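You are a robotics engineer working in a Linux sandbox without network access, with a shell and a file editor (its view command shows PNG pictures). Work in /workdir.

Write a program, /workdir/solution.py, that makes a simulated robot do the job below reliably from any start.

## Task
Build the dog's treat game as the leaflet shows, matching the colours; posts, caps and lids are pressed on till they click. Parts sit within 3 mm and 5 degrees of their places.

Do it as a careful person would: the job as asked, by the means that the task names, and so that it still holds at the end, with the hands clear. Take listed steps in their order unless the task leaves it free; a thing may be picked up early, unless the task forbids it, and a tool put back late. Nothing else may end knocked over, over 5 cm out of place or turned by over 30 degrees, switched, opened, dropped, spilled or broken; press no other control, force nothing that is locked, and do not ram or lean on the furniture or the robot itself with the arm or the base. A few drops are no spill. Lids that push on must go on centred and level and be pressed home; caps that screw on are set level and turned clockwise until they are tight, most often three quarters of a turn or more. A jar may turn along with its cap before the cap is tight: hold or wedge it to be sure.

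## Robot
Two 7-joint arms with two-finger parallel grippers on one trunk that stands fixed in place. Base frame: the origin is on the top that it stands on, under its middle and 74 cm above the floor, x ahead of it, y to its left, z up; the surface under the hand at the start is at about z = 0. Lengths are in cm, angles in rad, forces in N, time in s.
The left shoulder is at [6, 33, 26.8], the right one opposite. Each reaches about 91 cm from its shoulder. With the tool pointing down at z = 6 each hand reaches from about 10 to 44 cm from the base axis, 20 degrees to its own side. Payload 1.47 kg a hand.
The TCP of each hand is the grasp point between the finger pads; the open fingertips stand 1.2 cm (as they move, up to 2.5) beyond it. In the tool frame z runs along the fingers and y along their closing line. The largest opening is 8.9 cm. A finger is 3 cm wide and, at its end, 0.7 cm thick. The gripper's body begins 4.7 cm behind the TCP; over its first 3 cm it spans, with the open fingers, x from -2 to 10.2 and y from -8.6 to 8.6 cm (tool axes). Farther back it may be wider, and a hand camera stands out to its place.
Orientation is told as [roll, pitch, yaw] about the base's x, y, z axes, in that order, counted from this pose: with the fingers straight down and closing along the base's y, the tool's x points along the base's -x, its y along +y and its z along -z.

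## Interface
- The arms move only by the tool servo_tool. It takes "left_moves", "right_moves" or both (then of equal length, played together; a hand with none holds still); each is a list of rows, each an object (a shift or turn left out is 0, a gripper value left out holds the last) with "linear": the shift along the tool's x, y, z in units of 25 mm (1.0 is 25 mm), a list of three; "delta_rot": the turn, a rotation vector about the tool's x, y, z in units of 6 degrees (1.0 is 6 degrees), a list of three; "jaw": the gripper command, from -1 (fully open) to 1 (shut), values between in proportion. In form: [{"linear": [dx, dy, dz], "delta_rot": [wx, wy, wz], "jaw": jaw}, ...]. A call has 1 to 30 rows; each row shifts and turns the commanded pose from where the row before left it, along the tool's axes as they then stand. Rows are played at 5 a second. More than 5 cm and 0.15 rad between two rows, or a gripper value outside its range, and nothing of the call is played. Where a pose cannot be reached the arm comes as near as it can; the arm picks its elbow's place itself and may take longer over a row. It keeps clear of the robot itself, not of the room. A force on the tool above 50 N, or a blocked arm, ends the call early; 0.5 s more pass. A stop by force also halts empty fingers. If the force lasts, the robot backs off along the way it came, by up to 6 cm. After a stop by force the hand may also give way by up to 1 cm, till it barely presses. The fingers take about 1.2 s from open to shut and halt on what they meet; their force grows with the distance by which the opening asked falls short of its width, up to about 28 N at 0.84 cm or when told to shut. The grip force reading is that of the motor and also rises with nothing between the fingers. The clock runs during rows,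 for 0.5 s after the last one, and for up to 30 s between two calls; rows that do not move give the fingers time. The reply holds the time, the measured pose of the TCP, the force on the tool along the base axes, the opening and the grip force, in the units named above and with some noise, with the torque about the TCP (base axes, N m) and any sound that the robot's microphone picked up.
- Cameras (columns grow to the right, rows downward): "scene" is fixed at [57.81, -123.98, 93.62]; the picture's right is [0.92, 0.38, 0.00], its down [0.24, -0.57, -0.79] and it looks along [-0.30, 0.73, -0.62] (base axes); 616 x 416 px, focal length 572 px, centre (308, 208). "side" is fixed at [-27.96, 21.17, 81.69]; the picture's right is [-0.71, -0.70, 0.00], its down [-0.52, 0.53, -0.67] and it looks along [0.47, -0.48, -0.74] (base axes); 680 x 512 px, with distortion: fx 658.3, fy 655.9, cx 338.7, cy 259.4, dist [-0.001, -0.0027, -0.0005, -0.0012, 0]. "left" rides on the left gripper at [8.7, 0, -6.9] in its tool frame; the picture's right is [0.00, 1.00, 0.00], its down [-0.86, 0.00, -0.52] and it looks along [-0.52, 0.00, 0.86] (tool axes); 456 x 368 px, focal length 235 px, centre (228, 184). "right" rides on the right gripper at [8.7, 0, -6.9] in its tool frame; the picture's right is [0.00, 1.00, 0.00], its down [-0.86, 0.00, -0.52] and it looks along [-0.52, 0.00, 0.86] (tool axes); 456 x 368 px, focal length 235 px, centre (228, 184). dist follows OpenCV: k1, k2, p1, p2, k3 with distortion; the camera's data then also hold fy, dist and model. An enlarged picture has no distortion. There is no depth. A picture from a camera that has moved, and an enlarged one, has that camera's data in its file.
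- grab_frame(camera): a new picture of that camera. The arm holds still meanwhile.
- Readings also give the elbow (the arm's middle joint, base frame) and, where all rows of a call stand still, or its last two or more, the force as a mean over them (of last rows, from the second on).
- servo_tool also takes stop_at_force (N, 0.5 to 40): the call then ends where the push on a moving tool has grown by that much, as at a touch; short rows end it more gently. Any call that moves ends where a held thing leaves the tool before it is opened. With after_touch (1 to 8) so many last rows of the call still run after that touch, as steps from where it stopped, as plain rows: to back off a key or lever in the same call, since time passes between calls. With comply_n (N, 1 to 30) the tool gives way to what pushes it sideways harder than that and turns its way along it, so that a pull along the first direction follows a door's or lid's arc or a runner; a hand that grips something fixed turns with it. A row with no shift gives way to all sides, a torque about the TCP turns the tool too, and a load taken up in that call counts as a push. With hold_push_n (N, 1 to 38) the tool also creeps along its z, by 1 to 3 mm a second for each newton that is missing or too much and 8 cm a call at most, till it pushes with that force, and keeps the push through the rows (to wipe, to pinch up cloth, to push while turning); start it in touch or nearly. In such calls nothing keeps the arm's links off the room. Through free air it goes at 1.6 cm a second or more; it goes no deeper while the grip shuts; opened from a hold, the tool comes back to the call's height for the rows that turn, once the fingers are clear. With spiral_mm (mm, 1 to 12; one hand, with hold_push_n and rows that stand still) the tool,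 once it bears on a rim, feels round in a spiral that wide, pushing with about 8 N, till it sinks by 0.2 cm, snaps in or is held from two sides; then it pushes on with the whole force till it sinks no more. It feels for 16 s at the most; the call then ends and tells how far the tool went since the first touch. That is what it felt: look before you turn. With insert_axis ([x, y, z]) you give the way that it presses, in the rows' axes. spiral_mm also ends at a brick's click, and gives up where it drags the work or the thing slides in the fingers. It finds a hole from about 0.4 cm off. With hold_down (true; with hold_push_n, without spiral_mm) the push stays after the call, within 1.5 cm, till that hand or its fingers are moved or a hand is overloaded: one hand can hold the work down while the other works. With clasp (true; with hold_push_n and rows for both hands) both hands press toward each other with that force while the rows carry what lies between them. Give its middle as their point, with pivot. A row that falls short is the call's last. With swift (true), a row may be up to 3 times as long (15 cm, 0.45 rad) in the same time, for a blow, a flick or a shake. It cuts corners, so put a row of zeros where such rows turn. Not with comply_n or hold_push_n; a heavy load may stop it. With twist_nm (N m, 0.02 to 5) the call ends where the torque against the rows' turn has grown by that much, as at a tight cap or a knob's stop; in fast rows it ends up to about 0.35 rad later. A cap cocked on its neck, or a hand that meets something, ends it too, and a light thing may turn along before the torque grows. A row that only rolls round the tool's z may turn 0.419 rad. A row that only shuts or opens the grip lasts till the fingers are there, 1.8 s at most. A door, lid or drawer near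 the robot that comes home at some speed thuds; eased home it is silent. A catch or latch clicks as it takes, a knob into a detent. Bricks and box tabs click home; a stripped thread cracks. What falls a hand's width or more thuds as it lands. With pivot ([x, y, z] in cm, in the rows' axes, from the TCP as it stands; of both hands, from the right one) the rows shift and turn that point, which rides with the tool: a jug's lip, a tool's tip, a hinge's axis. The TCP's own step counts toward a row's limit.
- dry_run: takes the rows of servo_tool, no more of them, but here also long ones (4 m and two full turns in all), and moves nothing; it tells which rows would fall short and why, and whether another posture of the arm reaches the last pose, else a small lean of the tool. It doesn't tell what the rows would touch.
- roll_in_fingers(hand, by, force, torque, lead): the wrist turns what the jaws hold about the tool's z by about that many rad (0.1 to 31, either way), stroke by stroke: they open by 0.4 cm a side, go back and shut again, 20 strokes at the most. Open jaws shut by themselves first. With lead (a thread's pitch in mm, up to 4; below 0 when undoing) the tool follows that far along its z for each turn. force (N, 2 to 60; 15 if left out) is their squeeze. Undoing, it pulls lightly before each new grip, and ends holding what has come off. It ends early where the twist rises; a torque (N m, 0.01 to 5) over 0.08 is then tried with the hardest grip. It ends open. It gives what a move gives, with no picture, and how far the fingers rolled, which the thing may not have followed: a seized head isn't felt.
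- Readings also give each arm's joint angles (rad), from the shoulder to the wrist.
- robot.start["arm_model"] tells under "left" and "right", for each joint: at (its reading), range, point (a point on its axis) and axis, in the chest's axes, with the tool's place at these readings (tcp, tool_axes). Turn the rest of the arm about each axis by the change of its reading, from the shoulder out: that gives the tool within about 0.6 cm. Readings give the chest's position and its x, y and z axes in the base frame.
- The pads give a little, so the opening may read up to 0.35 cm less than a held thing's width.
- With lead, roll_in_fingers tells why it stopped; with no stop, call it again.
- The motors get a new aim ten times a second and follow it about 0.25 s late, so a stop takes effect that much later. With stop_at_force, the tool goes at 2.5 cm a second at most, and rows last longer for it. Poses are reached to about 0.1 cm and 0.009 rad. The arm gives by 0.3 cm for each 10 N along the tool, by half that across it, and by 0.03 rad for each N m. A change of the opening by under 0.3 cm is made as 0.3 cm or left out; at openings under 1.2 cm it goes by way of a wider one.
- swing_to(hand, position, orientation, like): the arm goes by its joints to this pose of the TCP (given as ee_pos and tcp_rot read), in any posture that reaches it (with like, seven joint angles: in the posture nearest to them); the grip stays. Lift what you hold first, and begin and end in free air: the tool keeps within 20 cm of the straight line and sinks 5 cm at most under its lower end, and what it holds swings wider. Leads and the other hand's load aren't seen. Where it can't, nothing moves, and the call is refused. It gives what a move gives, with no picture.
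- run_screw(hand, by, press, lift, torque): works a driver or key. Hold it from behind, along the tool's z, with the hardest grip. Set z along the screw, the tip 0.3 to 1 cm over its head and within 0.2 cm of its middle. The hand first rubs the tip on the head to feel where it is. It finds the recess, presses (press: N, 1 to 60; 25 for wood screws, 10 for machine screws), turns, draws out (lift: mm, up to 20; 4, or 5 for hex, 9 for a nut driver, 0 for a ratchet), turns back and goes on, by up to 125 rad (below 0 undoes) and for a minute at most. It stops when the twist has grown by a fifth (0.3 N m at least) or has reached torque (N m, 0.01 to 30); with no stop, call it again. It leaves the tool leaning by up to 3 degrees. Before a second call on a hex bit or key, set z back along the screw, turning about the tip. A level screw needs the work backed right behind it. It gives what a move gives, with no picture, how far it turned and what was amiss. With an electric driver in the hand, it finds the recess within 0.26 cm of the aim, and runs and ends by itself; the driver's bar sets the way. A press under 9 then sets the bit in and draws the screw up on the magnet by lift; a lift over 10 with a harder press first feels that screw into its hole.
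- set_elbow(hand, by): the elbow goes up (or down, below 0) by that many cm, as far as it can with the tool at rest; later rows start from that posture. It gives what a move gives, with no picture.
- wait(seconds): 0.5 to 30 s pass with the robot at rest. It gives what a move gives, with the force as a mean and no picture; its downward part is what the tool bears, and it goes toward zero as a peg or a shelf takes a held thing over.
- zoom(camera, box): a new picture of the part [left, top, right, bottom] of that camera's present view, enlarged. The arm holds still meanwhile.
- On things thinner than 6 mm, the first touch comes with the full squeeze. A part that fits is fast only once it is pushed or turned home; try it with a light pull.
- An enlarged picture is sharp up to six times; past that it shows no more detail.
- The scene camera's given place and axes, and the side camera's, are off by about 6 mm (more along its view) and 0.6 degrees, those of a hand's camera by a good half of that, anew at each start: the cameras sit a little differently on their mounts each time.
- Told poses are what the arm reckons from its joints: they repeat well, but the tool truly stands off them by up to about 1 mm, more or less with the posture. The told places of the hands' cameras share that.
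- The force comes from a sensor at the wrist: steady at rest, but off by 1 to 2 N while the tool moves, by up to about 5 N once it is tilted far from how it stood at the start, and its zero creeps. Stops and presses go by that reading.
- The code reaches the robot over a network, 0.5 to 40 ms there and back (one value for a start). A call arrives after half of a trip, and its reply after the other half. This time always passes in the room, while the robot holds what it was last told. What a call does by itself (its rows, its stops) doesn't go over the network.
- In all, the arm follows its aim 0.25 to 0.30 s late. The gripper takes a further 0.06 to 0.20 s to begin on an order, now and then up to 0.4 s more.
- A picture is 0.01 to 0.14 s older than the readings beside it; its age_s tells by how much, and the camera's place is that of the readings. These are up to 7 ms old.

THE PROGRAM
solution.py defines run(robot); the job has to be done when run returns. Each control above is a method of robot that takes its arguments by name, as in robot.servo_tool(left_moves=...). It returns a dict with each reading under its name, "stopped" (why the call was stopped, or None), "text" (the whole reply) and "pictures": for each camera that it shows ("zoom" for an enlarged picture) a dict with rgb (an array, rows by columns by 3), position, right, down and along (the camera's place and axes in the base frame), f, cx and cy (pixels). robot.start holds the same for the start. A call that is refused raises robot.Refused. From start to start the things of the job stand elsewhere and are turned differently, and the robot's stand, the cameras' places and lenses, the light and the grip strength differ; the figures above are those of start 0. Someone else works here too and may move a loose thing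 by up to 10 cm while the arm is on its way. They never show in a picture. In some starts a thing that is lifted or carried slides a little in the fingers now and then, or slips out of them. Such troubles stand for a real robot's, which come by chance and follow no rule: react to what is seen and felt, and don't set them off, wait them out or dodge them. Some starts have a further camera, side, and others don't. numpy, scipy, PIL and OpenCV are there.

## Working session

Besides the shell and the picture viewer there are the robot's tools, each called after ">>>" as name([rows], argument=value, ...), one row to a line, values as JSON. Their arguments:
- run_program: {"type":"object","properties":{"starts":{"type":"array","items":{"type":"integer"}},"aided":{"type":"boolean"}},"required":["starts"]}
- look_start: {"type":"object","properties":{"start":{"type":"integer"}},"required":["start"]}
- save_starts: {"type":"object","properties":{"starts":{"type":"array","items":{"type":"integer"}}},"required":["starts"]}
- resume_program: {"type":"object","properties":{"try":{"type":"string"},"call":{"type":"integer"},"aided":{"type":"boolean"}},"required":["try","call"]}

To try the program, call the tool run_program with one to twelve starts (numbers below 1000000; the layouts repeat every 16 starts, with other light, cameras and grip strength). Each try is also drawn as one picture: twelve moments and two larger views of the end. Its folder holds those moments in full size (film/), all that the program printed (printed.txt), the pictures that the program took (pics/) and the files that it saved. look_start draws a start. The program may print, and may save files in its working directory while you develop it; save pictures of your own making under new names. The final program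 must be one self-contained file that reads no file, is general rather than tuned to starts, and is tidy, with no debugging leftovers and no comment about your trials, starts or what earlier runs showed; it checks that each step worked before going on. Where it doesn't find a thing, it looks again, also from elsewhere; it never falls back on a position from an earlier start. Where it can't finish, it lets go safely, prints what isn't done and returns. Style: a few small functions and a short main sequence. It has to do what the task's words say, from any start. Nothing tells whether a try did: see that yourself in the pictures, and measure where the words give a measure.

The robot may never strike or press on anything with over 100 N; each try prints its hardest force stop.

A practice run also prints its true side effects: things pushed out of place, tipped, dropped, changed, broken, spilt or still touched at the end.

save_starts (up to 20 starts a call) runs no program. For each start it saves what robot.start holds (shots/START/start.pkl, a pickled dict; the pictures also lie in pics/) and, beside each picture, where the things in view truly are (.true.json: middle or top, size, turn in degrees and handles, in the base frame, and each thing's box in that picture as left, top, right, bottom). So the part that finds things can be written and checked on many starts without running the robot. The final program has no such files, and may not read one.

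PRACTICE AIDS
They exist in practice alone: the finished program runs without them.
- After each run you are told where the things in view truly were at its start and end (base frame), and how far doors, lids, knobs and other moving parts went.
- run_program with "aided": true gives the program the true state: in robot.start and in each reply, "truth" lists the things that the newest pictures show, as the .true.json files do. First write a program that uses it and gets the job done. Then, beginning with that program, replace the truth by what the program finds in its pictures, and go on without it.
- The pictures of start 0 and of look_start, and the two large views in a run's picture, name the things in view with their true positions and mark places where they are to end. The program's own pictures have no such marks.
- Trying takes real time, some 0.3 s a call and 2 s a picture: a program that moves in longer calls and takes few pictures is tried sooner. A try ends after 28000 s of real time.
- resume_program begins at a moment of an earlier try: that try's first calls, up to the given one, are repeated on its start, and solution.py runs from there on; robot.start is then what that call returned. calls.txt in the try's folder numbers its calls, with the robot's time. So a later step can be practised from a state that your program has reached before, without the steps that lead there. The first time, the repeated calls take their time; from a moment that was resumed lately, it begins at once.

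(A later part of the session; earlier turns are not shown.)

```bash
cd /workdir; cat src/e_bench.py src/f_plan.py
```

```text
# ---------------------------------------------------------------- what stands where

CLASH = 40.     # the cost of a pose in which the hand would touch another thing


class Bench:
    """The arms, the kit as last seen, and the pictures that show which space is free."""

    def __init__(self, robot):
        self.robot = robot
        self.arms = [Arm(robot, side) for side in ('left', 'right')]
        self.arm = self.arms[0]     # the one in use
        self.board, self.parts = Thing('board', 'wood'), parts_in_order()
        self.overviews = []

    def others(self, thing):
        return [other for other in (self.board, *self.parts) if other is not thing and other.pose is not None]

    def seat(self, part):
        return self.board.pose @ part.place

    def in_place(self, part, shift_limit, turn_limit):
        errors = [inv(T) @ part.pose @ shift(*part.middle) for T in alike(part, self.seat(part))]
        error = min(errors, key=lambda T: norm(turn_of(T)))
        log('error', part, error[:3, 3] - part.middle, np.degrees(turn_of(error)))  #D
        return (norm(error[:3, 3] - part.middle) < shift_limit
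                and norm(turn_of(error)[:3 if part.kind.symmetry else 2]) < turn_limit)

    def use(self, arm):
        for other in self.arms:
            if other is not arm and not other.parked:
                self.arm = other
                other.park(self.board.centre())
        self.arm = arm
        return arm

    def overview(self, point, aside=0.):
        """A picture of that spot from high above, from so far to the side."""
        def cost(arm):
            distance = arm.polar(pose(point))[0]
            return 0.2 * abs(distance - 36) + max(0, distance - 58) + 8 * arm.parked

        arm = self.use(min(self.arms, key=cost))
        distance, bearing = arm.polar(pose(point))[:2]
        radius, lean = (np.interp(distance, (15, 30, 52, 72), v) for v in ((33, 37, 44, 60), (-0.1, 0.05, 0.45, 0.5)))
        azimuth = arm.clear_of_trunk(bearing, abs(aside) / (radius + 6)) + aside / (radius + 6)
        sideways = distance * np.sin(bearing - azimuth) / 80
        arm.travel(arm.from_polar(radius, azimuth, 36, 0, sideways, -lean), 36, within=np.inf)
        return arm.look()

    def close_ups(self, points, aside=17):
        """Enlarged pictures of these points from two sides."""
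        views = (self.overview(points.mean(0), side * aside) for side in (-1, 1))
        return [view.arm.zoom(view, points) for view in views]

    def fit_board(self, views, spread=ON_TABLE, **options):
        """Finds the board anew near where it was, with the posts and caps that are fast on it."""
        board = self.board
        board.pose = before = pose((*board.pose[:2, 3], 0), (0, 0, heading_of(board.pose[:, 0])))
        riders = [part for part in self.parts if part.clicked and part.name != 'lid']
        share = fit(board, views, self.others(board), spread, riders=riders, **options)
        log_fit(self, board, views, share)  #D
        if share < 0.55:
            board.pose = before
        return share >= 0.55

    def look_at_board(self):
        view = self.overview(self.board.centre())
        if not self.fit_board([view], spread=ROUGHLY, reach=2):
            self.board.pose = next(search(self.board, [view], [], self.board.centre(), 25), self.board.pose)
            if not self.fit_board([view], spread=ROUGHLY, reach=2):
                raise Trouble('the board was not made out')
        return view

    def calibrate(self, arm):
        """Finds how the hand's camera sits on its mount, from pictures of the board."""
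        arm.grip(0)
        views = []
        for x, twist in ((-8, -1.5), (8, -1.5), (0, 0), (8, 1.5), (-8, 1.5)):
            spot = self.board.pose @ shift(x, 2, BOARD_TOP)
            radius, azimuth = arm.polar(spot)[:2]
            arm.travel(arm.from_polar(min(radius, 62), azimuth, 21, twist), 21 if views else 32, within=np.inf)
            views.append(arm.look())
            views.append(arm.zoom(views[-1], moved(spot, square(5, 0))))
        if not self.fit_board(views, spread=(1, 1, 0.01, 0.001, 0.001, 0.1), reach=1.2,
                              camera_spread=(0.4, 0.4, 0.4, 0.01, 0.01, 0.01)):
            arm.mount_error = np.eye(4)
            raise Trouble('the board is not where it was')
        arm.calibrated = True
        log('mount', arm.mount_error[:3, 3], np.degrees(turn_of(arm.mount_error)))  #D

    def find(self, part, views, around, radius, rests=(np.eye(4),), least=0.45):
        """Looks for a loose part where it was, or near by in one of these rests; else it keeps its old pose."""
        before, others = part.pose, self.others(part)
        starts = [] if before is None else [before]
        starts += [T @ turn(z=yaw) for rest in rests for T in search(part, views, others, around, radius, rest)
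                   for yaw in ((0, 0.5, -0.5) if part.name == 'post' and T[2, 2] > 0.9 else (0,))]
        views = [view for view in views if view.arm.calibrated] or views
        share = fit_best(part, starts, views, others, at_rest(part))
        log('find', part, share, None if part.pose is None else part.centre())  #D
        if share < least:
            part.pose = before
        return share >= least

    def update_others(self, part, view):
        """Notes where the other loose parts in this view are now; they may have been moved or knocked over."""
        for other in self.others(part)[1:]:
            if not other.base and view.sees(other.points()) > 0.8 and not self.find(other, [view], other.centre(), 12):
                self.find(other, [view], other.centre(), 18, other.rests(), least=0.75)

    def unseen(self, points):
        """Which of these points no overview showed to be free."""
        return sum(sample(view.free, view.project(points)) for view in self.overviews) < 0.5

    def rooms(self, points, part, within=3):
        """Yields the room that is left between these points and each other thing near them."""
        for other in self.others(part):
            radius = norm(other.corners - other.middle, axis=1).max()
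            near = points[norm(points - other.centre(), axis=1) < radius + within]
            if len(near):
                yield outside(other.hull(), near).max(1).min()

    def room(self, points, part):
        """The room between these points and the nearest other thing, or the robot's body."""
        return min([room_to_body(points), *self.rooms(points, part, within=10)])

    def crowding(self, arm, T, gap, part):
        """A cost for how near the hand and wrist come to other things, and to space that was not seen to be free."""
        points = np.vstack([moved(T, hand_points(gap)), moved(arm.wrist(T), WRIST_POINTS)])
        if points[:, 2].min() < 0.1:
            return np.inf
        cost = sum(2 * max(0, 1.5 - room) ** 2 + CLASH * (room < 0.2) for room in self.rooms(points, part))
        to_body, to_other_arm = room_to_body(points), norm((points - arm.shoulder * (1, -1, 1))[:, :2], axis=1).min()
        cost += 3 * max(0, 1.5 - to_body) ** 2 + CLASH * (to_body < -1) + 4 * max(0, 14.5 - to_other_arm)
        points = points[::3]
        unknown = np.sum(self.unseen(points) & self.unseen(points * (1, 1, 0)) & (points[:, 2] < 30))
        return cost + min(3 * unknown, CLASH + unknown / 2)


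def find_board(bench):
    """Looks out from both hands and from the fixed cameras, turning further till the board shows."""
    robot, board, views = bench.robot, bench.board, []
    for arm in bench.arms:
        arm.rise(34)
        arm.grip(0)
    for azimuth in (0, 0.6, -0.4):
        for bench.arm in bench.arms:
            bench.arm.travel(bench.arm.from_polar(33, azimuth * bench.arm.sign, 45, 0, 0, -0.54), 42)
            bench.arm.raise_elbow()
            views.append(bench.arm.look())
        views += [View(robot.grab_frame(camera=name)['pictures'][name])
                  for name in ('scene', 'side') if name in robot.start['pictures']]
        board.pose = next(search(board, views, [], np.array([35, 0, 0]), 75, least=0.35), None)
        if board.pose is not None:
            return views
    raise Trouble('the board was not found')


def survey(bench):
    """Finds the board and the parts round it."""
    views = find_board(bench)
    views += [bench.overview(moved(bench.board.pose, (x, -4, 0))) for x in (28, -28)]
    views.append(bench.look_at_board())
    bench.calibrate(bench.arm)
    for part in bench.parts:
        bench.find(part, [view for view in views if view.arm], bench.board.centre(), 60)
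    for view in views:
        table = cv2.morphologyEx(view.maps['table'], cv2.MORPH_OPEN, np.ones((5, 5)))
        view.free = np.maximum(table, cv2.dilate(np.float32(view.paint(bench.others(None)) > 0), np.ones((7, 7))))
    bench.overviews = views


def examine(bench, part, view):
    """Makes out how the part lies that was glimpsed in this view: from two more sides, or four if it is hidden."""
    around = part.centre() + square(norm(part.corners - part.middle, axis=1).max() + 3, -3, 3)
    views, others, starts = [view] + bench.close_ups(around), bench.others(part), [part.pose]
    if any(hides(other.hull(), close.told[:3, 3], part.centre()[None]) for other in others for close in views[1:]):
        views += bench.close_ups(around, aside=32)
    for rest in part.rests():
        starts += list(search(part, views, others, part.centre(), 6, rest, np.arange(0, 15, 0.9)))[:1]
    starts += [T @ turn(x=lean) for T in starts[1:] for lean in (0.35, -0.35) if part.name != 'tube']
    fit_best(part, starts, views, others, ANYHOW, reach=1.2)
    share = fit(part, views, others, ANYHOW)
    orient(part, views[1:])
    log_fit(bench, part, views, share, part.pose)  #D
    part.settle()
    return share > 0.45


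def locate(bench, part):
    """Looks for a part that may lie anywhere and anyhow: first where it was, then round the board."""
    bench.arm.grip(0)
    bench.look_at_board()
    part.rest_on(None)
    last = bench.seat(part) if part.pose is None else part.pose
    ring = moved(bench.board.pose, np.vstack([(0, 0, 0), lathe((28, 0), n=6), lathe((50, 0), n=8)]))
    ring = ring[~bench.unseen(ring)]
    for spot in [last[:3, 3] * (1, 1, 0), *sorted(ring, key=lambda spot: norm(spot - last[:3, 3]))]:
        view, others = bench.overview(spot), bench.others(part)
        starts = [T for rest in part.rests() for T in search(part, [view], others, spot, 35, rest, (0, BOARD_TOP, 14))]
        if (fit_best(part, [bench.seat(part), *starts], [view], others, ON_TABLE) > 0.3
                and examine(bench, part, view)):
            break
    else:
        part.pose = last
        raise Trouble('it was not found')
    bench.update_others(part, view)
    if bench.in_place(part, *((2, np.inf) if part.clicked else (0.5, 0.1))):
        part.rest_on(bench.board)
    else:
        part.clicked = False


# ---------------------------------------------------------------- planning

@dataclass
class Plan:
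    arm: Arm
    grasp: np.ndarray       # the tool's pose at the part
    release: np.ndarray     # the tool's pose at the part's new place
    move: str               # 'build' it in, 'stand' it on the table, or 'push' or 'drag' it into the open


def width_of(part):
    """A cup is taken by its knob while it stands, else by its rim."""
    return 5. if part.name == 'cup' and not part.upright() else part.kind.width


def tilt_of(up):
    """The tilt of the hand at which this direction in the tool's frame points up."""
    return np.arctan2(up[0], -up[2])


def lowest_tip(T, gap):
    return moved(T, box(*finger_boxes(gap)[0]))[:, 2].min()


def grasps(part):
    """Yields poses of the tool that take the part, each with a cost."""
    frame, width, grips = part.pose, width_of(part), [part.kind.grip]
    if not part.upright():
        grips = {'post': (9., 4.), 'tube': (7.8, 2.3)}.get(part.name, [0.25])[:1 if frame[2, 2] < -0.7 else 2]
    if frame[2, 2] < -0.7 and part.name != 'cup':
        frame = frame @ shift(z=part.height) @ turn(x=np.pi)
    if part.name in ('post', 'cap'):
        yaws = np.arange(0, 2 * np.pi, np.pi / 2)
    else:
        yaws = np.arange(0, 2 * np.pi, np.pi / 6) + (heading_of(frame[2]) if abs(frame[2, 2]) < 0.99 else 0)
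    holds = [(grip, yaw, 0.5 * (grips[0] - grip)) for grip, yaw in product(grips, yaws)]
    if part.name == 'tube' and part.upright():  # beside its pins, or else above them
        holds = [(grips[0], half + off, 3.8 * abs(off)) for half in (0, np.pi) for off in (0, 0.3, -0.3)]
        holds += [(7.7, yaw, 15) for yaw in yaws]
    floor = BOARD_TOP if part.in_well() else part.lowest()
    for (grip, yaw, cost), tilt in product(holds, (0, 0.15, -0.15, 0.3, -0.3, 0.45, -0.52, 0.6, 0.75, 0.9, 1.05)):
        T = frame @ turn(z=yaw) @ hand_pose((0, 0, 0), 0)
        angle = wrap(tilt - tilt_of(T[2]))
        if abs(T[2, 1]) > 0.45 or abs(angle) > 2.2:
            continue
        tips = (1.2 * np.sin(angle), 0, grip + 1.4 * abs(np.sin(angle)) + max(0, -np.cos(angle)))
        T = frame @ turn(z=yaw) @ hand_pose(tips, 0, angle) @ shift(z=-tip_depth(width))
        yield shift(z=max(0, floor + 0.25 - lowest_tip(T, width))) @ T, cost + 10 * abs(tilt) + 10 * abs(T[2, 1])


def before(grasp):
    return grasp @ shift(z=-9)


def into_game(bench, part, grasp):
    """The poses of the tool that put the part, so grasped, in its place, each with a cost."""
    held = inv(grasp) @ part.pose
    over_pins = part.name == 'tube' and abs(held[1, 0]) > 0.4
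    if over_pins or not part.upright() or abs(tilt_of(held[:, 2])) > part.kind.most_tilt:
        return []
    return [(T @ inv(held), 0) for T in alike(part, bench.seat(part))]


def free_places(bench, part, arm):
    """The best few places on the table where the hand has room to tilt far both ways, each with a cost."""
    seat, places = bench.seat(part)[:3, 3], []
    builder = min(bench.arms, key=lambda other: norm(other.shoulder - seat))
    for radius, azimuth in product((36, 42, 49), arm.sign * np.arange(-arm.INWARD, 1.7, 0.14)):
        spot = arm.from_polar(radius, azimuth, 0)[:3, 3]
        room = bench.room(spot + [(0, 0, 1)], part)
        if room > 5 and not bench.unseen(spot + lathe((0, 0), (4, 0), (8, 0), n=8)).any():
            cost = (max(0, 10 - room) + 0.05 * norm(spot - part.centre()) + 0.05 * norm(spot - seat)
                    + max(0, norm(spot - builder.shoulder) - 56))
            for twist in (1.3, -1.3, 0)[:3 if radius > 45 else 2]:
                place = arm.from_polar(radius, azimuth, 0, twist)
                tilted = [shift(z=3) @ place @ turn(y=tilt) for tilt in (-0.52, 1.05)]
                more = sum(arm.strain(T) + bench.crowding(arm, T, 7, part) for T in tilted)
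                places.append((place, cost + more + abs(twist)))
    return sorted(places, key=lambda place: place[1])[:8]


def onto_table(part, grasp, places):
    """Yields poses of the tool that set the part down, turned toward upright as far as the hand can, with costs."""
    held, now = inv(grasp) @ part.pose, tilt_of(grasp[2])
    needed = wrap(tilt_of(held[:, 2]) - now)
    for turned in (needed, 0, np.pi / 2, -np.pi / 2):
        tilt, left = now + turned, abs(wrap(needed - turned))
        T = hand_pose((0, 0, 0), 0, tilt)
        height = -moved(T @ held, part.corners)[:, 2].min()
        fall = max(0, 0.15 - height - lowest_tip(T, width_of(part)))
        facing = turn(z=np.pi * (wrap(needed - turned) < -0.5))     # so that the next turn goes the roomy way
        if -1.1 < tilt < 1.1 and fall < 0.8 and (turned == needed or left < abs(needed) + 0.01 > 0.5):
            for place, cost in places:
                release = shift(z=height + fall) @ place @ facing @ turn(y=tilt)
                yield release, cost + 12 * left + 5 * fall + 2 * abs(tilt)


def best_lift(bench, part, move, limit, settled):
    """The way to lift the part with the most room and the least strain; once settled, the hand would rather stay."""
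    if room_to_body(part.points() * (1, 1, 0) + (0, 0, 9.7)) < 0 and limit < np.inf:     # it is under the plate
        return None
    takes = [(cost + arm.strain(T) + 3 * arm.parked - 10 * (settled and unlike(arm.pose, before(T)) < 1), arm, T)
             for T, cost in grasps(part) for arm in bench.arms]
    places = lru_cache(lambda arm: free_places(bench, part, arm))
    best, least, width = None, np.inf, width_of(part)
    for cost, arm, grasp in sorted(takes, key=lambda take: take[0]):
        if cost < min(least, limit):
            cost += max(bench.crowding(arm, T, width + 2, part) for T in (grasp, before(grasp)))
        if cost < min(least, limit):
            releases = into_game(bench, part, grasp) if move == 'build' else onto_table(part, grasp, places(arm))
            for release, more in releases:
                total = cost + more + arm.strain(release)
                if total < least:
                    total += bench.crowding(arm, release, width + 1, part)
                if total < least:
                    best, least = Plan(arm, grasp, release, move), total
    if best: best.total = least  #D
    return best


def free_ways(bench, part):
    """Yields shifts that take the part past the other things to where a hand can grip it, each with a cost."""
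    points = part.points() + (0, 0, 1.2 if part.in_well() else 0.4)
    plain = [(T, cost) for T, cost in grasps(part) if cost < 5]
    least_room = min(0, bench.room(points, part) - 0.1)
    for bearing, length in product(np.arange(0, 2 * np.pi, np.pi / 8), (3.5, 7, 13)):
        way = moved(turn(z=heading_of(bench.board.pose[:, 0]) + bearing), (length, 0, 0))
        if bench.room(np.vstack([points + way * share for share in np.linspace(0.2, 1, 8)]), part) > least_room:
            spot, footprint = (part.centre() + way) * (1, 1, 0), (points + way) * (1, 1, 0) + (0, 0, 1)
            unknown = bench.unseen(np.vstack([spot + lathe((4, 0), (8, 0), n=8), spot - way / 2 + square(3, 0)]))
            there = [(shift(*way) @ T, cost) for T, cost in plain]
            taking = min([CLASH] + [cost + arm.strain(T) + bench.crowding(arm, T, width_of(part) + 2, part)
                                    for (T, cost), arm in product(there, bench.arms) if arm.strain(T) < CLASH])
            cramped = 4 * max(0, 6 - bench.room(footprint, part)) + 3 * max(0, 10 - room_to_body(footprint))
            yield way, taking + cramped + 3 * unknown.sum() + 0.3 * length


def touches(part, way):
    """Yields poses of the shut fingertips behind the part or one of its ends, or on its top if that is low."""
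    ahead, middle, low, top = way / norm(way), part.centre() * (1, 1, 0), part.lowest(), part.points()[:, 2].max()
    end = part.pose[:3, 2] * (1, 1, 0) * (part.height / 2 - 1.5)
    tips = [('drag', middle + (0, 0, top + 0.5), 5)] if top - low < 4.5 and not part.in_well() else []
    for side, z in product((0, 1, -1) if norm(np.cross(ahead, end)) > 2.5 else (0,), (low + 0.7, BOARD_TOP + 0.4)):
        line = middle + side * end + (0, 0, z) - np.outer(np.arange(9, 0, -0.1), ahead)
        gaps = outside(part.hull(), line).max(1)
        if low < z < top - 0.7 and gaps.min() < 0:
            tips += [('push', line[np.argmax(gaps < gap)], 10 * abs(side)) for gap in (1.4, 2.3)]
    for (move, tip, cost), yaw, tilt in product(tips, np.arange(0, 2 * np.pi, np.pi / 4), (0, 0.3, 0.6)):
        T = hand_pose(tip + (0, 0, 1.5 * np.sin(tilt)), heading_of(way) + yaw, tilt) @ shift(z=-tip_depth(0))
        yield move, T, cost + 10 * tilt + 3 * abs(np.sin(2 * yaw))


def best_slide(bench, part):
    """The best way to get the part into the open without taking hold of it."""
    slides = [(cost + more + 3 * arm.parked, Plan(arm, T, shift(*way) @ T, move))
              for way, cost in free_ways(bench, part) for move, T, more in touches(part, way) for arm in bench.arms]
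    best, least = None, np.inf
    for cost, plan in sorted(slides, key=lambda slide: slide[0]):
        arm, poses = plan.arm, [before(plan.grasp), *np.linspace(plan.grasp, plan.release, 9)]
        if cost < least and outside(part.hull(), moved(plan.grasp, hand_points(0))).max(1).min() > 0.3:
            cost += arm.strain(plan.grasp) + arm.strain(plan.release)
            if cost < least and all(bench.crowding(arm, T, 0, part) < min(CLASH / 2, least - cost) for T in poses):
                best, least = plan, cost + max(bench.crowding(arm, T, 0, part) for T in poses)
    if best: best.total = least  #D
    return best


def plan_move(bench, part, settled):
    """Plans to take the part to its place; failing that, to stand it on a better spot or to slide it to one."""
    for move, limit in (('build', CLASH), ('stand', CLASH), ('slide', CLASH), ('build', np.inf), ('stand', np.inf)):
        for _ in range(8):
            plan = best_slide(bench, part) if move == 'slide' else best_lift(bench, part, move, limit, settled)
            if not plan:
                break
            arm = bench.use(plan.arm)
            there = [*arm.arc(arm.pose, before(plan.grasp), 32), plan.grasp]
            down = [shift(z=z) @ plan.release for z in (12, 9, 6, 3, 0)]
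            onward = down[::-1] if move == 'slide' else arm.arc(plan.grasp, down[0], 26) + down[1:]
            if arm.reaches(there + onward):
                log('plan', part, arm.side, plan.total, plan.move, arm.polar(plan.grasp), arm.polar(plan.release))  #D
                return plan
            if settled or not arm.untangle():
                arm.beyond.append(plan.release if arm.reaches(there) else plan.grasp)
                log('no reach', arm.side, plan.total, arm.polar(plan.grasp), arm.polar(plan.release), arm.beyond[-1] is plan.grasp)  #D
    raise Trouble('no hand can move it')
```

```bash
cd /workdir; cat src/g_steps.py
```

```text
# ---------------------------------------------------------------- the steps

LEAN = 0.11     # of a part as its first edge goes in


def approach(bench, part, plan, gap):
    """Brings the hand before the part; where space is tight, it comes down slowly and stops at a touch."""
    arm, goal = plan.arm, before(plan.grasp)
    arm.grip(gap)
    if bench.crowding(arm, goal, gap, part) < 3:
        arm.travel(goal)
    else:
        arm.travel(arm.arc(arm.pose, goal, 32)[-2], within=np.inf)
        arm.go(goal, step=0.5, stop_at_force=6)


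def aim(bench, part):
    """Brings an open hand over the part and returns a plan that rests on a close look at it."""
    plan = plan_move(bench, part, settled=False)
    for _ in range(4):
        arm = plan.arm
        if plan.move in ('push', 'drag'):
            return plan
        if plan.move == 'build' and not arm.calibrated:
            bench.calibrate(arm)
        approach(bench, part, plan, width_of(part) + 2)
        view = arm.look()
        if not bench.find(part, [view], part.centre(), 13):
            arm.fail(plan.grasp, 'it is not where it was')
        bench.update_others(part, view)
        close = arm.zoom(view, moved(part.pose, part.corners))
        share = fit(part, [close], bench.others(part), at_rest(part), reach=0.4)
        orient(part, [close])
        part.settle()
        log_fit(bench, part, [close], share)  #D
        plan = plan_move(bench, part, settled=True)
        if share > 0.4 and plan.arm is arm and unlike(arm.pose, before(plan.grasp)) < 1:
            return plan
    plan.arm.fail(plan.grasp, 'it was not made out')


def pick(bench, part, plan):
    """Takes the part, if a last look still shows it between the fingers, and lifts it a little."""
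    arm, width, expected = plan.arm, width_of(part), part.pose
    arm.grip(width + 2)
    arm.go(before(plan.grasp))
    arm.go(plan.grasp @ shift(z=-4), stop_at_force=6)
    share = fit(part, [arm.look()], bench.others(part), ON_TABLE)
    change, part.pose = norm(part.centre() - moved(expected, part.middle)), expected
    log('last look', share, change)  #D
    if share < 0.3 or change > 0.6:
        arm.fail(plan.grasp, 'it is not where it was')
    arm.go(plan.grasp, step=0.5, stop_at_force=5)
    arm.grip(0)
    if abs(arm.gap - width) > 0.45:
        arm.fail(plan.grasp, f'the fingers closed to {arm.gap:.1f} cm')
    held, part.taken_from = inv(arm.pose) @ part.pose, part.pose
    arm.load, arm.held = part, shift(y=-moved(held, (0, 0, inv(held)[2, 3]))[1]) @ held
    if arm.move(shift(z=3) @ arm.pose, step=1, stop_at_force=8):
        arm.load = None
        arm.fail(plan.grasp, 'it is stuck')


def carry(bench, part, goal):
    """Carries the part just high enough to clear the kit, and higher where the way was not seen to be free."""
    arm = bench.arm
    height = 17 + norm(moved(arm.held, part.corners), axis=1).max()
    if any(bench.crowding(arm, T, part.kind.width, part) > 1 for T in arm.arc(arm.pose, goal, height)[:-1]):
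        height = 33
    log('carry', height)  #D
    arm.travel(goal, height)


def let_go(arm, room):
    arm.load = None
    arm.grip(arm.gap + room)
    arm.go(arm.pose @ shift(z=-4), shift(z=4) @ arm.pose @ shift(z=-4.5), step=2, within=np.inf)


def set_down(bench, part, release):
    arm = bench.arm
    carry(bench, part, shift(z=9) @ release)
    arm.raise_elbow()
    arm.go(shift(z=3) @ release, step=2, stop_at_force=6)
    arm.move(shift(z=-0.3) @ release, step=0.25, stop_at_force=2.5)
    log('set down', (arm.pose - release)[:3, 3], arm.joints)  #D
    part.pose = release @ arm.held
    part.settle(0.7)
    let_go(arm, 1.6)


def mate_of(bench, part):
    """The post that a cap goes on, or the tube that a lid goes on."""
    name = {'cap': 'post', 'lid': 'tube'}.get(part.name)
    return next((other for other in bench.parts if other.name == name and other.place[0, 3] == part.place[0, 3]), None)


def sight(bench, part):
    """From above its place, measures how the part lies in the hand and where exactly it has to go."""
    arm, mate = bench.arm, mate_of(bench, part)
    view = arm.look()
    slid = [shift(z=-way) @ part.pose for way in np.arange(0, part.height - part.kind.grip, 0.8)]
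    close = arm.zoom(view, np.vstack([moved(T, part.corners) for T in slid]))
    spread = ROLLS_IN_HAND if part.name == 'tube' else IN_HAND
    share = fit_best(part, slid, [close], bench.others(part), spread, axes=arm.pose)
    if part.name == 'post':
        orient(part, [close])
    log_fit(bench, part, [close], share, inv(arm.pose) @ part.pose, arm.held)  #D
    if share < 0.4 or not part.upright():
        raise Trouble('it was not made out in the hand')
    arm.held = inv(arm.pose) @ part.pose
    below = arm.zoom(view, moved(bench.seat(part), square(3, part.kind.depth)))
    if not bench.fit_board([view, below], spread=(1, 1, 0.1, 0.003, 0.003, 0.1)):
        raise Trouble('the board is not where it was')
    if part.name in ('post', 'cup'):
        fit(bench.board, [below], bench.others(bench.board), (0.2, 0.2, 0.01, 0.001, 0.001, 0.001), 0.2)
        log_fit(bench, bench.board, [below], 0.)  #D
    seat = bench.seat(part)
    if mate:
        share = fit(mate, [below], bench.others(mate), (0.3, 0.3, 0.03, 0.02, 0.003, 0.01), 0.4, seat)
        log_fit(bench, mate, [below], share, inv(bench.seat(mate)) @ mate.pose)  #D
        if share > 0.4:
            seat[:2, 3] = moved(mate.pose, (0, 0, mate.height))[:2]
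    return seat


def leaning(part, seat, held, way, lean, aside, height):
    """The tool's pose with the part's edge on that side so far beside and above where it goes in."""
    edge, aside = shift(*way * abs(part.kind.edge)), way * aside * np.sign(part.kind.edge)
    return (seat @ edge @ shift(*aside) @ shift(z=part.kind.depth + height)
            @ turn(*np.cross((0, 0, 1), way) * lean) @ inv(held @ edge))


def ways_to_lean(bench, part, seat, held):
    """The sides to which the part can lean as it goes in; first the one with the most room and the least strain."""
    arm, ways = bench.arm, lathe((1, 0), n=8)
    inward = 1 if arm.stretch(seat @ inv(held))[0] > 35 else -1

    def cost(way):
        T = leaning(part, seat, held, way, LEAN, 0, 1)
        return (min(CLASH, arm.strain(T)) + bench.crowding(arm, T, arm.gap, part)
                + 0.3 * inward * norm(moved(seat, way) - arm.shoulder))

    return sorted({'cup': ways, 'lid': ways[::4]}.get(part.name, ways[1::2]), key=cost)


def insert(bench, part, seat, attempt):
    """Dips one edge of the leaning part in, draws it against the wall, rights it and lowers it."""
    arm, kind, held = bench.arm, part.kind, bench.arm.held
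    if kind.symmetry:
        seat = max(alike(part, seat), key=lambda T: np.trace(T.T[:3, :3] @ (arm.pose @ held)[:3, :3]))
    else:
        held = held @ turn(z=heading_of((inv(arm.pose @ held) @ seat)[:, 0]))
    way, lean = ways_to_lean(bench, part, seat, held)[attempt % 2], LEAN * bool(kind.edge)
    start, wall, dip = (-0.4, 0.25, -0.45 - 0.07 * part.height) if attempt else (-0.25, 0.18, -0.45)
    at = partial(leaning, part, seat, held, way)

    def height():
        return moved(inv(seat) @ arm.pose @ held, way * abs(kind.edge))[2] - kind.depth

    def where(what):  #D
        T = inv(seat @ shift(*way * abs(kind.edge)) @ shift(z=kind.depth)) @ arm.pose @ held @ shift(*way * abs(kind.edge))  #D
        log(what, way, T[:3, 3] * 10, np.degrees(turn_of(T)))  #D
    arm.go(at(0, 0, height()), at(0, 0, 4), at(lean, start, 2), step=2)
    arm.go(at(lean, start, 0.5), step=0.5, stop_at_force=10)
    where('over')  #D
    if kind.edge:
        arm.move(at(lean, start, dip), step=0.1, stop_at_force=3)
        where('dipped')  #D
        dip = height()
        arm.move(at(lean, wall, dip), at(0, wall, dip), step=0.1, bend=0.02, stop_at_force=10)
        where('righted')  #D
    arm.move(at(0, 0, min(height(), 0.5) - 0.1), at(0, 0, -kind.depth - 0.4), step=0.2,
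             stop_at_force=15 if kind.press_gap else 4)
    where('lowered')  #D
    return height() < min(-0.5 * kind.depth, 0.6 - kind.depth)


def put_in(bench, part, release):
    """Brings the held part to its place in the game."""
    arm, clicks = bench.arm, bench.arm.clicks
    back = release[:3, 2] / release[2, 2] if part.kind.press_gap else np.array([0, 0, 1])
    above = shift(*back * part.kind.hover) @ shift(z=part.kind.depth) @ release
    carry(bench, part, above)
    for attempt in range(4):
        if insert(bench, part, sight(bench, part), attempt):
            part.rest_on(bench.board)
            let_go(arm, 1.2)
            part.clicked = arm.clicks > clicks
            return
        arm.go(shift(z=above[2, 3] - arm.pose[2, 3]) @ arm.pose, above, step=2)
        arm.call('wait', seconds=4)     # a tube that was touched swings for a while
    arm.fail(release, 'it did not go in')


def press_home(bench, part):
    """Presses on the part with the fingertips, harder each time, till it clicks."""
    arm, gap, clicks = bench.arm, part.kind.press_gap, bench.arm.clicks
    top = np.r_[moved(part.pose, (0, 0, part.height))[:2], part.kind.seat + part.height]
    row = heading_of(bench.board.pose[:, 0])
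    quarter = np.pi / 2 * round(wrap(heading_of(arm.pose[:, 0]) - row) / (np.pi / 2))
    home = hand_pose(top + (0, 0, tip_depth(gap)), row + quarter)
    arm.grip(gap)
    arm.travel(shift(z=2) @ home, arm.pose[2, 3])
    for force in (5, 22, 32, 40):
        arm.move(shift(z=-1.8) @ home, step=0.2, stop_at_force=force)
        log('pressed', force, arm.pose[2, 3] - home[2, 3], arm.clicks - clicks)  #D
        if arm.clicks > clicks or abs(arm.pose[2, 3] - home[2, 3]) > 0.65:     # it is on the rim, or gone
            break
    arm.go(shift(z=6) @ home, step=2, within=np.inf)
    part.presses += 1
    part.clicked = arm.clicks > clicks


def seen_in_place(bench, part, views):
    part.pose = seat = min(alike(part, bench.seat(part)), key=lambda T: norm(T - part.pose))
    share = fit(part, views, bench.others(part), SEATED, reach=0.4)
    log_fit(bench, part, views, share)  #D
    good, part.pose = share > 0.5 and bench.in_place(part, 0.5, np.radians(5)), seat
    return good


def slide(bench, part, plan):
    """Pushes or drags the part into the open with the shut fingertips, and sees where it has got to."""
    arm = plan.arm
    approach(bench, part, plan, 0)
    arm.go(plan.grasp, step=0.5, stop_at_force=5)
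    if plan.move == 'drag':
        rows = [{}] * 9 + rows_along([arm.pose, plan.release], step=0.7, bend=0.1)
        arm.play(rows, hold_push_n=6, insert_axis=(-arm.pose[2, :3]).tolist(), stop_at_force=15)
    else:
        arm.move(plan.release, step=0.5, stop_at_force=8)
    log('slid', (arm.pose - plan.release)[:3, 3])  #D
    part.pose = shift(*(arm.pose - plan.grasp)[:2, 3]) @ part.pose
    withdraw(bench)
    locate(bench, part)


def move_on(bench, part):
    """Takes the part to its place, or one step nearer to that."""
    plan = aim(bench, part)
    if plan.move != 'build':
        plan.arm.mishaps.append(plan.grasp)     # so that a move that did not help is not made again
    if plan.move in ('push', 'drag'):
        return slide(bench, part, plan)
    pick(bench, part, plan)
    (put_in if plan.move == 'build' else set_down)(bench, part, plan.release)


def make_room(bench, part):
    """If the part cannot go straight to its place, first builds in its neighbours of the same step that can."""
    def ready(part):
        return not part.base and best_lift(bench, part, 'build', CLASH, settled=False)

    for other in bench.others(part):
        if other.name == part.name:
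            now, then = (norm((T[:3, 3] - part.centre())[:2]) for T in (other.pose, bench.seat(other)))
            if now < 16 < then and not ready(part) and ready(other):
                persist(bench, build_in, other)


def build_in(bench, part):
    """Puts the part in its place, presses it home and checks it there."""
    log('=====', part)  #D
    if not part.base:
        make_room(bench, part)
    for _ in range(6):
        if not part.base:
            move_on(bench, part)
    if not part.base:
        raise Trouble('it did not stand up')
    if part.kind.press_gap and not part.clicked:
        press_home(bench, part)
    arm = bench.arm
    view = arm.look()
    bench.fit_board([view])
    if not seen_in_place(bench, part, [arm.zoom(view, moved(bench.seat(part), part.corners))]):
        raise Trouble('it does not sit in its place')
    if part.kind.press_gap and not part.clicked:
        if part.presses < 3:
            raise Trouble('it did not click')
        print(f'{part}: it is pressed right down, but no click was heard')
    arm.rise(26)
    arm.raise_elbow()
    part.done = True


def withdraw(bench):
    """After trouble: lifts the hand clear, and puts back what it still holds."""
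    arm = bench.arm
    arm.call('wait', seconds=1.5)
    if not arm.load and 0.5 < arm.gap < 7:
        arm.grip(arm.gap + 1.5)
    if arm.pose[2, 3] < 28:
        arm.move(arm.pose @ shift(z=0 if arm.load else -4), step=2)
        arm.rise(31)
    arm.untangle()
    arm.raise_elbow()
    if arm.load:
        part = arm.load
        releases = [(part.taken_from @ inv(arm.held), -10), *onto_table(part, arm.pose, free_places(bench, part, arm))]
        set_down(bench, part, min(releases, key=lambda release: release[1] + arm.strain(release[0]))[0])


def persist(bench, step, part=None, tries=12):
    """Does the step, starting afresh after any trouble; tells whether it got done."""
    for arm in bench.arms:
        arm.mishaps, arm.beyond = [], []
    for attempt in range(tries + 1):
        try:
            if attempt:
                withdraw(bench)
            if attempt < tries:
                if part and (attempt or part.pose is None or not part.upright()):
                    locate(bench, part)
                step(bench, part) if part else step(bench)
                return True
        except (Trouble, bench.robot.Refused) as trouble:
            print(f'{part or "the kit"}: {trouble}')
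            log_trouble(bench, part, trouble)  #D
    return False


def check(bench):
    """Takes a last look from two sides, and marks as lost what has left its place."""
    bench.arm.grip(0)
    bench.look_at_board()
    views = bench.close_ups(moved(bench.board.pose, box((-14.5, 14.5), (-8.5, 8.5), (0, 14))))
    bench.fit_board(views)
    lost = [part for part in bench.parts if part.name not in ('post', 'tube') and not seen_in_place(bench, part, views)]
    log('out of place', *lost)  #D
    for part in lost:
        part.base, part.local, part.done = None, None, False


def clear_hands(bench):
    bench.use(bench.arm).park(bench.board.centre())


def run(robot):
    bench = Bench(robot)
    if persist(bench, survey, tries=3):
        for _ in range(3):
            if not all(part.done or persist(bench, build_in, part) for part in bench.parts):
                break
            persist(bench, check, tries=2)
            if all(part.done for part in bench.parts):
                break
        persist(bench, clear_hands, tries=2)
    missing = [str(part) for part in bench.parts if not part.done]
    print('Not done: ' + ', '.join(missing) if missing else 'The game is built.')
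```

>>> resume_program(try="068_start151", call=497, aided=true)

```text
start 151: the program ran to its end; ended at 763 s after 195 calls; force stops 0; side effects: none; picture: runs/069_start151/film.png
truly, at the start (base frame, cm): treat game board middle [24.6, -23.3, 1.4], turned -103.0 degrees; green cup middle [33.8, -45.8, 2.3], turned 106.0 degrees; green cup middle [22.3, -47.2, 2.3], turned 97.0 degrees; green cup middle [39.9, -58.5, 2.3], turned 108.0 degrees; treat tube middle [14.1, -49.5, 5.0], turned -105.0 degrees; treat tube middle [21.9, -62.7, 5.0], turned -78.0 degrees; red post middle [12.3, 11.4, 6.0], turned -73.0 degrees; red post cap middle [23.7, 15.0, 1.0], turned -122.0 degrees; yellow post middle [11.7, 2.5, 6.0], turned -120.0 degrees; yellow post cap middle [41.4, -5.9, 1.0], turned -70.0 degrees; blue post middle [21.4, -2.9, 6.0], turned -90.0 degrees; blue post cap middle [29.1, -0.6, 1.0], turned -88.0 degrees; orange lid middle [43.2, 2.1, 0.8], turned 85.0 degrees; orange lid middle [33.4, 10.6, 0.8], turned 118.0 degrees; leaflet middle [59.7, -24.2, 13.3], turned -93.0 degrees
truly, at the end (base frame, cm): treat game board middle [24.7, -23.2, 1.4], turned -103.0 degrees; green cup middle [20.5, -22.1, 4.2], turned -105.0 degrees; green cup middle [22.3, -47.2, 2.3], turned 97.0 degrees; green cup middle [22.8, -12.7, 4.2], turned -74.0 degrees; treat tube middle [27.5, -28.8, 9.1], turned 77.0 degrees; treat tube middle [29.8, -19.4, 9.1], turned 77.0 degrees; red post middle [30.9, -14.8, 6.9], turned -103.0 degrees; red post cap middle [30.9, -14.8, 12.7], turned -103.0 degrees; yellow post middle [28.6, -24.1, 6.9], turned 77.0 degrees; yellow post cap middle [28.6, -24.1, 12.7], turned -14.0 degrees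; blue post middle [26.4, -33.5, 6.9], turned -103.0 degrees; blue post cap middle [26.4, -33.5, 12.8], turned -103.0 degrees; orange lid middle [27.5, -28.8, 13.8], turned 131.0 degrees; orange lid middle [29.8, -19.4, 13.8], turned 141.0 degrees; leaflet middle [59.7, -24.2, 13.3], turned -93.0 degrees
[ 0.18 -0.61 -0.05  2.32 -0.04  1.43  0.04]
```

```bash
cd /workdir; cat runs/069_start151/map.txt; ls runs | tail -5
```

```text
tilt -0.75 tw -2.25 room 1.44 body -1.91 strain inf d 7.9 no
tilt -0.75 tw -2.12 room 1.12 body -1.21 strain inf d 9.4 no
tilt -0.75 tw -1.99 room 0.90 body -0.56 strain inf d 10.9 no
tilt -0.75 tw -1.86 room 0.65 body -0.01 strain inf d 12.5 no
tilt -0.75 tw -1.73 room 0.12 body 0.49 strain inf d 14.0 no
tilt -0.75 tw 1.52 room -0.21 body 1.43 strain 3.7 d 16.3 OK no
tilt -0.75 tw 1.65 room 0.80 body 0.67 strain inf d 14.9 no
tilt -0.75 tw 1.78 room 1.77 body 0.23 strain inf d 13.4 no
tilt -0.75 tw 1.91 room 1.77 body -0.35 strain inf d 11.9 no
tilt -0.75 tw 2.04 room 2.47 body -0.91 strain inf d 10.4 no
tilt -0.75 tw 2.17 room 2.44 body -1.56 strain inf d 8.8 no
tilt -0.52 tw -2.25 room 1.13 body -1.59 strain inf d 5.6 no
tilt -0.52 tw -2.12 room 0.93 body -1.62 strain inf d 6.8 no
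tilt -0.52 tw -1.99 room 0.38 body -1.02 strain inf d 8.0 no
tilt -0.52 tw -1.86 room -0.18 body -0.72 strain inf d 9.3 no
tilt -0.52 tw 1.39 room -0.05 body 1.49 strain 5.9 d 13.6 OK no
tilt -0.52 tw 1.52 room 0.33 body 0.96 strain inf d 12.5 no
tilt -0.52 tw 1.65 room 0.74 body 0.63 strain inf d 11.3 no
tilt -0.52 tw 1.78 room 1.18 body -0.33 strain inf d 10.1 no
tilt -0.52 tw 1.91 room 1.90 body -0.83 strain inf d 8.8 no
tilt -0.52 tw 2.04 room 2.04 body -1.29 strain inf d 7.6 no
tilt -0.52 tw 2.17 room 2.49 body -1.66 strain inf d 6.3 no
tilt -0.52 tw 2.30 room 2.49 body -1.92 strain inf d 5.2 no
tilt -0.3 tw -2.25 room 0.86 body -1.81 strain inf d 5.2 no
tilt -0.3 tw -2.12 room 0.17 body -1.91 strain inf d 5.9 no
tilt -0.3 tw -1.99 room -0.03 body -1.96 strain inf d 6.7 no
tilt -0.3 tw -1.86 room -0.18 body -1.68 strain inf d 7.5 no
tilt -0.3 tw -1.08 room -0.17 body 0.67 strain 7.9 d 11.9 OK OK no
tilt -0.3 tw -0.95 room -0.16 body 0.69 strain 6.4 d 12.5 OK OK no
tilt -0.3 tw -0.82 room -0.13 body 1.16 strain 5.0 d 13.1 OK OK no
tilt -0.3 tw 1.26 room -0.16 body 0.34 strain inf d 11.0 OK no
tilt -0.3 tw 1.39 room -0.05 body -0.12 strain inf d 10.3 no
tilt -0.3 tw 1.52 room 0.32 body -0.38 strain inf d 9.6 no
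tilt -0.3 tw 1.65 room 0.53 body -0.91 strain inf d 8.8 no
tilt -0.3 tw 1.78 room 0.76 body -1.39 strain inf d 8.0 no
tilt -0.3 tw 1.91 room 1.14 body -1.85 strain inf d 7.2 no
tilt -0.3 tw 2.04 room 1.76 body -2.00 strain inf d 6.4 no
tilt -0.3 tw 2.30 room 2.21 body -1.91 strain inf d 5.0 no
tilt 0 tw -2.64 room 0.85 body -1.60 strain inf d 7.4 no
tilt 0 tw -2.51 room 0.66 body -1.60 strain inf d 7.4 no
tilt 0 tw -2.38 room 0.17 body -1.60 strain inf d 7.4 post no
tilt 0 tw -2.25 room -0.06 body -1.60 strain inf d 7.4 post no
tilt 0 tw -2.12 room -0.17 body -1.60 strain inf d 7.4 no
tilt 0 tw -1.99 room -0.16 body -1.60 strain inf d 7.4 no
tilt 0 tw -1.86 room -0.14 body -1.60 strain inf d 7.4 no
tilt 0 tw -1.73 room -0.17 body -1.60 strain inf d 7.4 no
tilt 0 tw -1.60 room -0.09 body -1.60 strain inf d 7.4 no
tilt 0 tw -1.47 room 0.10 body -1.60 strain inf d 7.4 no
tilt 0 tw -1.34 room 0.56 body -1.60 strain inf d 7.4 no
tilt 0 tw -1.21 room 0.51 body -1.60 strain inf d 7.4 no
tilt 0 tw -1.08 room 0.60 body -1.60 strain inf d 7.4 no
tilt 0 tw -0.95 room 0.17 body -1.60 strain inf d 7.4 post no
tilt 0 tw -0.82 room -0.08 body -1.60 strain inf d 7.4 post post no
tilt 0 tw 0.74 room -0.25 body -1.60 strain inf d 7.4 post no
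tilt 0 tw 0.87 room -0.03 body -1.60 strain inf d 7.4 post post no
tilt 0 tw 1.00 room -0.16 body -1.60 strain inf d 7.4 post no
tilt 0 tw 1.13 room -0.17 body -1.60 strain inf d 7.4 no
tilt 0 tw 1.26 room -0.13 body -1.60 strain inf d 7.4 no
tilt 0 tw 1.39 room -0.18 body -1.60 strain inf d 7.4 no
tilt 0 tw 1.52 room -0.11 body -1.60 strain inf d 7.4 no
tilt 0 tw 1.65 room 0.06 body -1.60 strain inf d 7.4 no
tilt 0 tw 1.78 room 0.58 body -1.60 strain inf d 7.4 no
tilt 0 tw 1.91 room 0.50 body -1.60 strain inf d 7.4 no
tilt 0 tw 2.04 room 0.69 body -1.60 strain inf d 7.4 no
tilt 0 tw 2.17 room 0.85 body -1.60 strain inf d 7.4 no
tilt 0 tw 2.30 room 0.85 body -1.60 strain inf d 7.4 post no
tilt 0 tw 2.43 room 0.85 body -1.60 strain inf d 7.4 post no
tilt 0 tw 2.56 room 0.85 body -1.60 strain inf d 7.4 no
tilt 0 tw 2.69 room 0.85 body -1.90 strain inf d 7.4 no
tilt 0.3 tw -1.99 room -0.27 body 0.90 strain inf d 11.6 OK OK no
tilt 0.3 tw -1.86 room -0.16 body 0.22 strain inf d 10.9 OK no
tilt 0.3 tw -1.73 room 0.02 body -0.16 strain inf d 10.2 no
tilt 0.3 tw -1.60 room 0.36 body -0.42 strain inf d 9.4 no
tilt 0.3 tw -1.47 room 0.55 body -0.99 strain inf d 8.6 no
tilt 0.3 tw -1.34 room 0.82 body -1.48 strain inf d 7.8 no
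tilt 0.3 tw -1.21 room 1.23 body -1.87 strain inf d 7.0 no
tilt 0.3 tw -1.08 room 1.21 body -1.97 strain inf d 6.2 no
tilt 0.3 tw 0.87 room 0.97 body -1.83 strain inf d 5.1 no
tilt 0.3 tw 1.00 room 0.21 body -1.92 strain inf d 5.8 no
tilt 0.3 tw 1.13 room -0.01 body -1.95 strain inf d 6.5 no
tilt 0.3 tw 1.26 room -0.15 body -1.75 strain inf d 7.3 no
tilt 0.3 tw 2.04 room -0.20 body 1.26 strain 8.9 d 11.8 OK OK no
tilt 0.3 tw 2.17 room -0.16 body 1.85 strain 7.4 d 12.4 OK OK no
tilt 0.3 tw 2.30 room -0.17 body 2.07 strain inf d 13.0 OK OK no
tilt 0.3 tw 2.43 room -0.27 body 1.08 strain inf d 13.4 OK post no
tilt 0.45 tw -1.73 room 0.02 body 1.22 strain inf d 12.3 no
tilt 0.45 tw -1.60 room 0.37 body 0.84 strain inf d 11.3 no
tilt 0.45 tw -1.47 room 0.69 body -0.21 strain inf d 10.2 no
tilt 0.45 tw -1.34 room 1.09 body -0.61 strain inf d 9.1 no
tilt 0.45 tw -1.21 room 1.77 body -1.35 strain inf d 8.0 no
tilt 0.45 tw -1.08 room 2.09 body -1.88 strain inf d 6.8 no
tilt 0.45 tw -0.95 room 2.14 body -1.74 strain inf d 5.8 no
tilt 0.45 tw 0.87 room 1.07 body -1.78 strain inf d 5.2 no
tilt 0.45 tw 1.00 room 0.89 body -1.85 strain inf d 6.2 no
tilt 0.45 tw 1.13 room 0.16 body -1.71 strain inf d 7.3 no
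tilt 0.45 tw 1.26 room -0.15 body -0.98 strain inf d 8.4 no
tilt 0.6 tw -1.73 room 0.04 body 1.64 strain 4.1 d 14.8 OK post no
tilt 0.6 tw -1.60 room 0.51 body 0.96 strain inf d 13.6 no
tilt 0.6 tw -1.47 room 1.05 body 0.59 strain inf d 12.3 no
tilt 0.6 tw -1.34 room 1.54 body 0.10 strain inf d 10.9 no
tilt 0.6 tw -1.21 room 2.01 body -0.66 strain inf d 9.5 no
tilt 0.6 tw -1.08 room 2.32 body -1.23 strain inf d 8.1 no
tilt 0.6 tw -0.95 room 2.48 body -1.45 strain inf d 6.8 no
tilt 0.6 tw 0.87 room 1.29 body -1.79 strain inf d 5.9 no
tilt 0.6 tw 1.00 room 1.03 body -1.37 strain inf d 7.3 no
tilt 0.6 tw 1.13 room 0.87 body -1.14 strain inf d 8.7 no
tilt 0.6 tw 1.26 room 0.08 body -0.21 strain inf d 10.1 no
tilt 0.75 tw -1.73 room 0.30 body 1.86 strain 2.1 d 17.4 OK OK no
tilt 0.75 tw -1.60 room 0.79 body 1.29 strain 4.2 d 16.1 OK no
tilt 0.75 tw -1.47 room 1.46 body 0.60 strain inf d 14.6 no
tilt 0.75 tw -1.34 room 2.02 body 0.10 strain inf d 13.2 no
tilt 0.75 tw -1.21 room 2.17 body -0.42 strain inf d 11.6 no
tilt 0.75 tw -1.08 room 2.47 body -0.98 strain inf d 10.1 no
tilt 0.75 tw -0.95 room 2.43 body -1.67 strain inf d 8.5 no
tilt 0.75 tw 1.00 room 1.17 body -1.32 strain inf d 9.1 no
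tilt 0.75 tw 1.13 room 0.93 body -0.65 strain inf d 10.7 no
tilt 0.75 tw 1.26 room 0.73 body -0.09 strain inf d 12.2 no
tilt 0.75 tw 1.39 room 0.12 body 0.40 strain inf d 13.7 no
tilt 0.9 tw -1.86 room -0.17 body 2.47 strain 0.8 d 21.5 OK OK no
tilt 0.9 tw -1.73 room 0.34 body 2.02 strain 0.7 d 20.2 OK OK no
tilt 0.9 tw -1.60 room 1.03 body 1.66 strain 2.7 d 18.7 OK post no
tilt 0.9 tw -1.47 room 1.82 body 0.80 strain inf d 17.3 no
tilt 0.9 tw -1.34 room 2.23 body 0.13 strain inf d 15.7 no
tilt 0.9 tw -1.21 room 2.12 body -0.49 strain inf d 14.2 no
tilt 0.9 tw -1.08 room 2.08 body -1.08 strain inf d 12.6 no
tilt 0.9 tw -0.95 room 2.10 body -1.81 strain inf d 11.0 no
tilt 0.9 tw 1.00 room 1.30 body -1.46 strain inf d 11.6 no
tilt 0.9 tw 1.13 room 0.99 body -0.73 strain inf d 13.2 no
tilt 0.9 tw 1.26 room 0.73 body -0.11 strain inf d 14.8 no
tilt 0.9 tw 1.39 room 0.45 body 0.49 strain inf d 16.3 no
tilt 0.9 tw 1.52 room 0.02 body 1.15 strain 4.2 d 17.8 no
tilt 1.05 tw -1.86 room -0.17 body 2.82 strain 0.8 d 24.3 OK OK no
tilt 1.05 tw -1.73 room 0.47 body 2.16 strain 0.7 d 23.0 OK OK no
tilt 1.05 tw -1.60 room 0.56 body 1.73 strain 1.5 d 21.6 OK OK no
tilt 1.05 tw -1.47 room 1.20 body 1.06 strain 4.1 d 20.1 no
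tilt 1.05 tw -1.34 room 1.60 body 0.19 strain inf d 18.6 no
tilt 1.05 tw -1.21 room 1.60 body -0.51 strain inf d 17.0 no
tilt 1.05 tw -1.08 room 1.40 body -1.15 strain inf d 15.5 no
tilt 1.05 tw -0.95 room 1.75 body -1.89 strain inf d 14.0 no
tilt 1.05 tw 1.00 room 1.43 body -1.60 strain inf d 14.5 no
tilt 1.05 tw 1.13 room 1.20 body -0.82 strain inf d 16.1 no
tilt 1.05 tw 1.26 room 1.13 body -0.15 strain inf d 17.6 no
tilt 1.05 tw 1.39 room 0.50 body 0.56 strain inf d 19.2 no
tilt 1.05 tw 1.52 room 0.42 body 1.29 strain 3.1 d 20.7 no
068_start154
068_start156
068_start157
068_start158
069_start151
```

```bash
cd /workdir; cat dev/lg.sh; grep -n "=====\|plan \|no reach\|dry\|cup:\|untangled\|TROUBLE\|trouble" runs/068_start151/printed.txt | tail -70 | cut -c1-520
```

```text
#!/bin/bash
cut -c1-${2:-190} runs/$1/log.txt | grep -v '^   search\|^find\|^orient\|^error\|^over\|^dipped\|^righted\|^lowered\|board 0\.\|^mount\|^carry\|^   dry 11' | sed -E 's/; another posture.*//; s/ hand would fall short: row [0-9, ]*\(row [0-9]+//; s/ +/ /g'
1:green cup: it slipped out of the fingers
2:green cup: stopped in row 3 (right hand): the force on the tool changed by as much as was asked; the commanded pose now lies on the row's line, as far along as the tool got
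3:green cup: the right hand fell short of its aim
4:green cup: the right hand fell short of its aim
5:green cup: the right hand fell short of its aim
6:green cup: the right hand fell short of its aim
7:green cup: the right hand fell short of its aim
8:green cup: the right hand fell short of its aim
9:green cup: the right hand fell short of its aim
10:green cup: the right hand fell short of its aim
11:green cup: the right hand fell short of its aim
12:green cup: the right hand fell short of its aim
13:green cup: the right hand fell short of its aim
```

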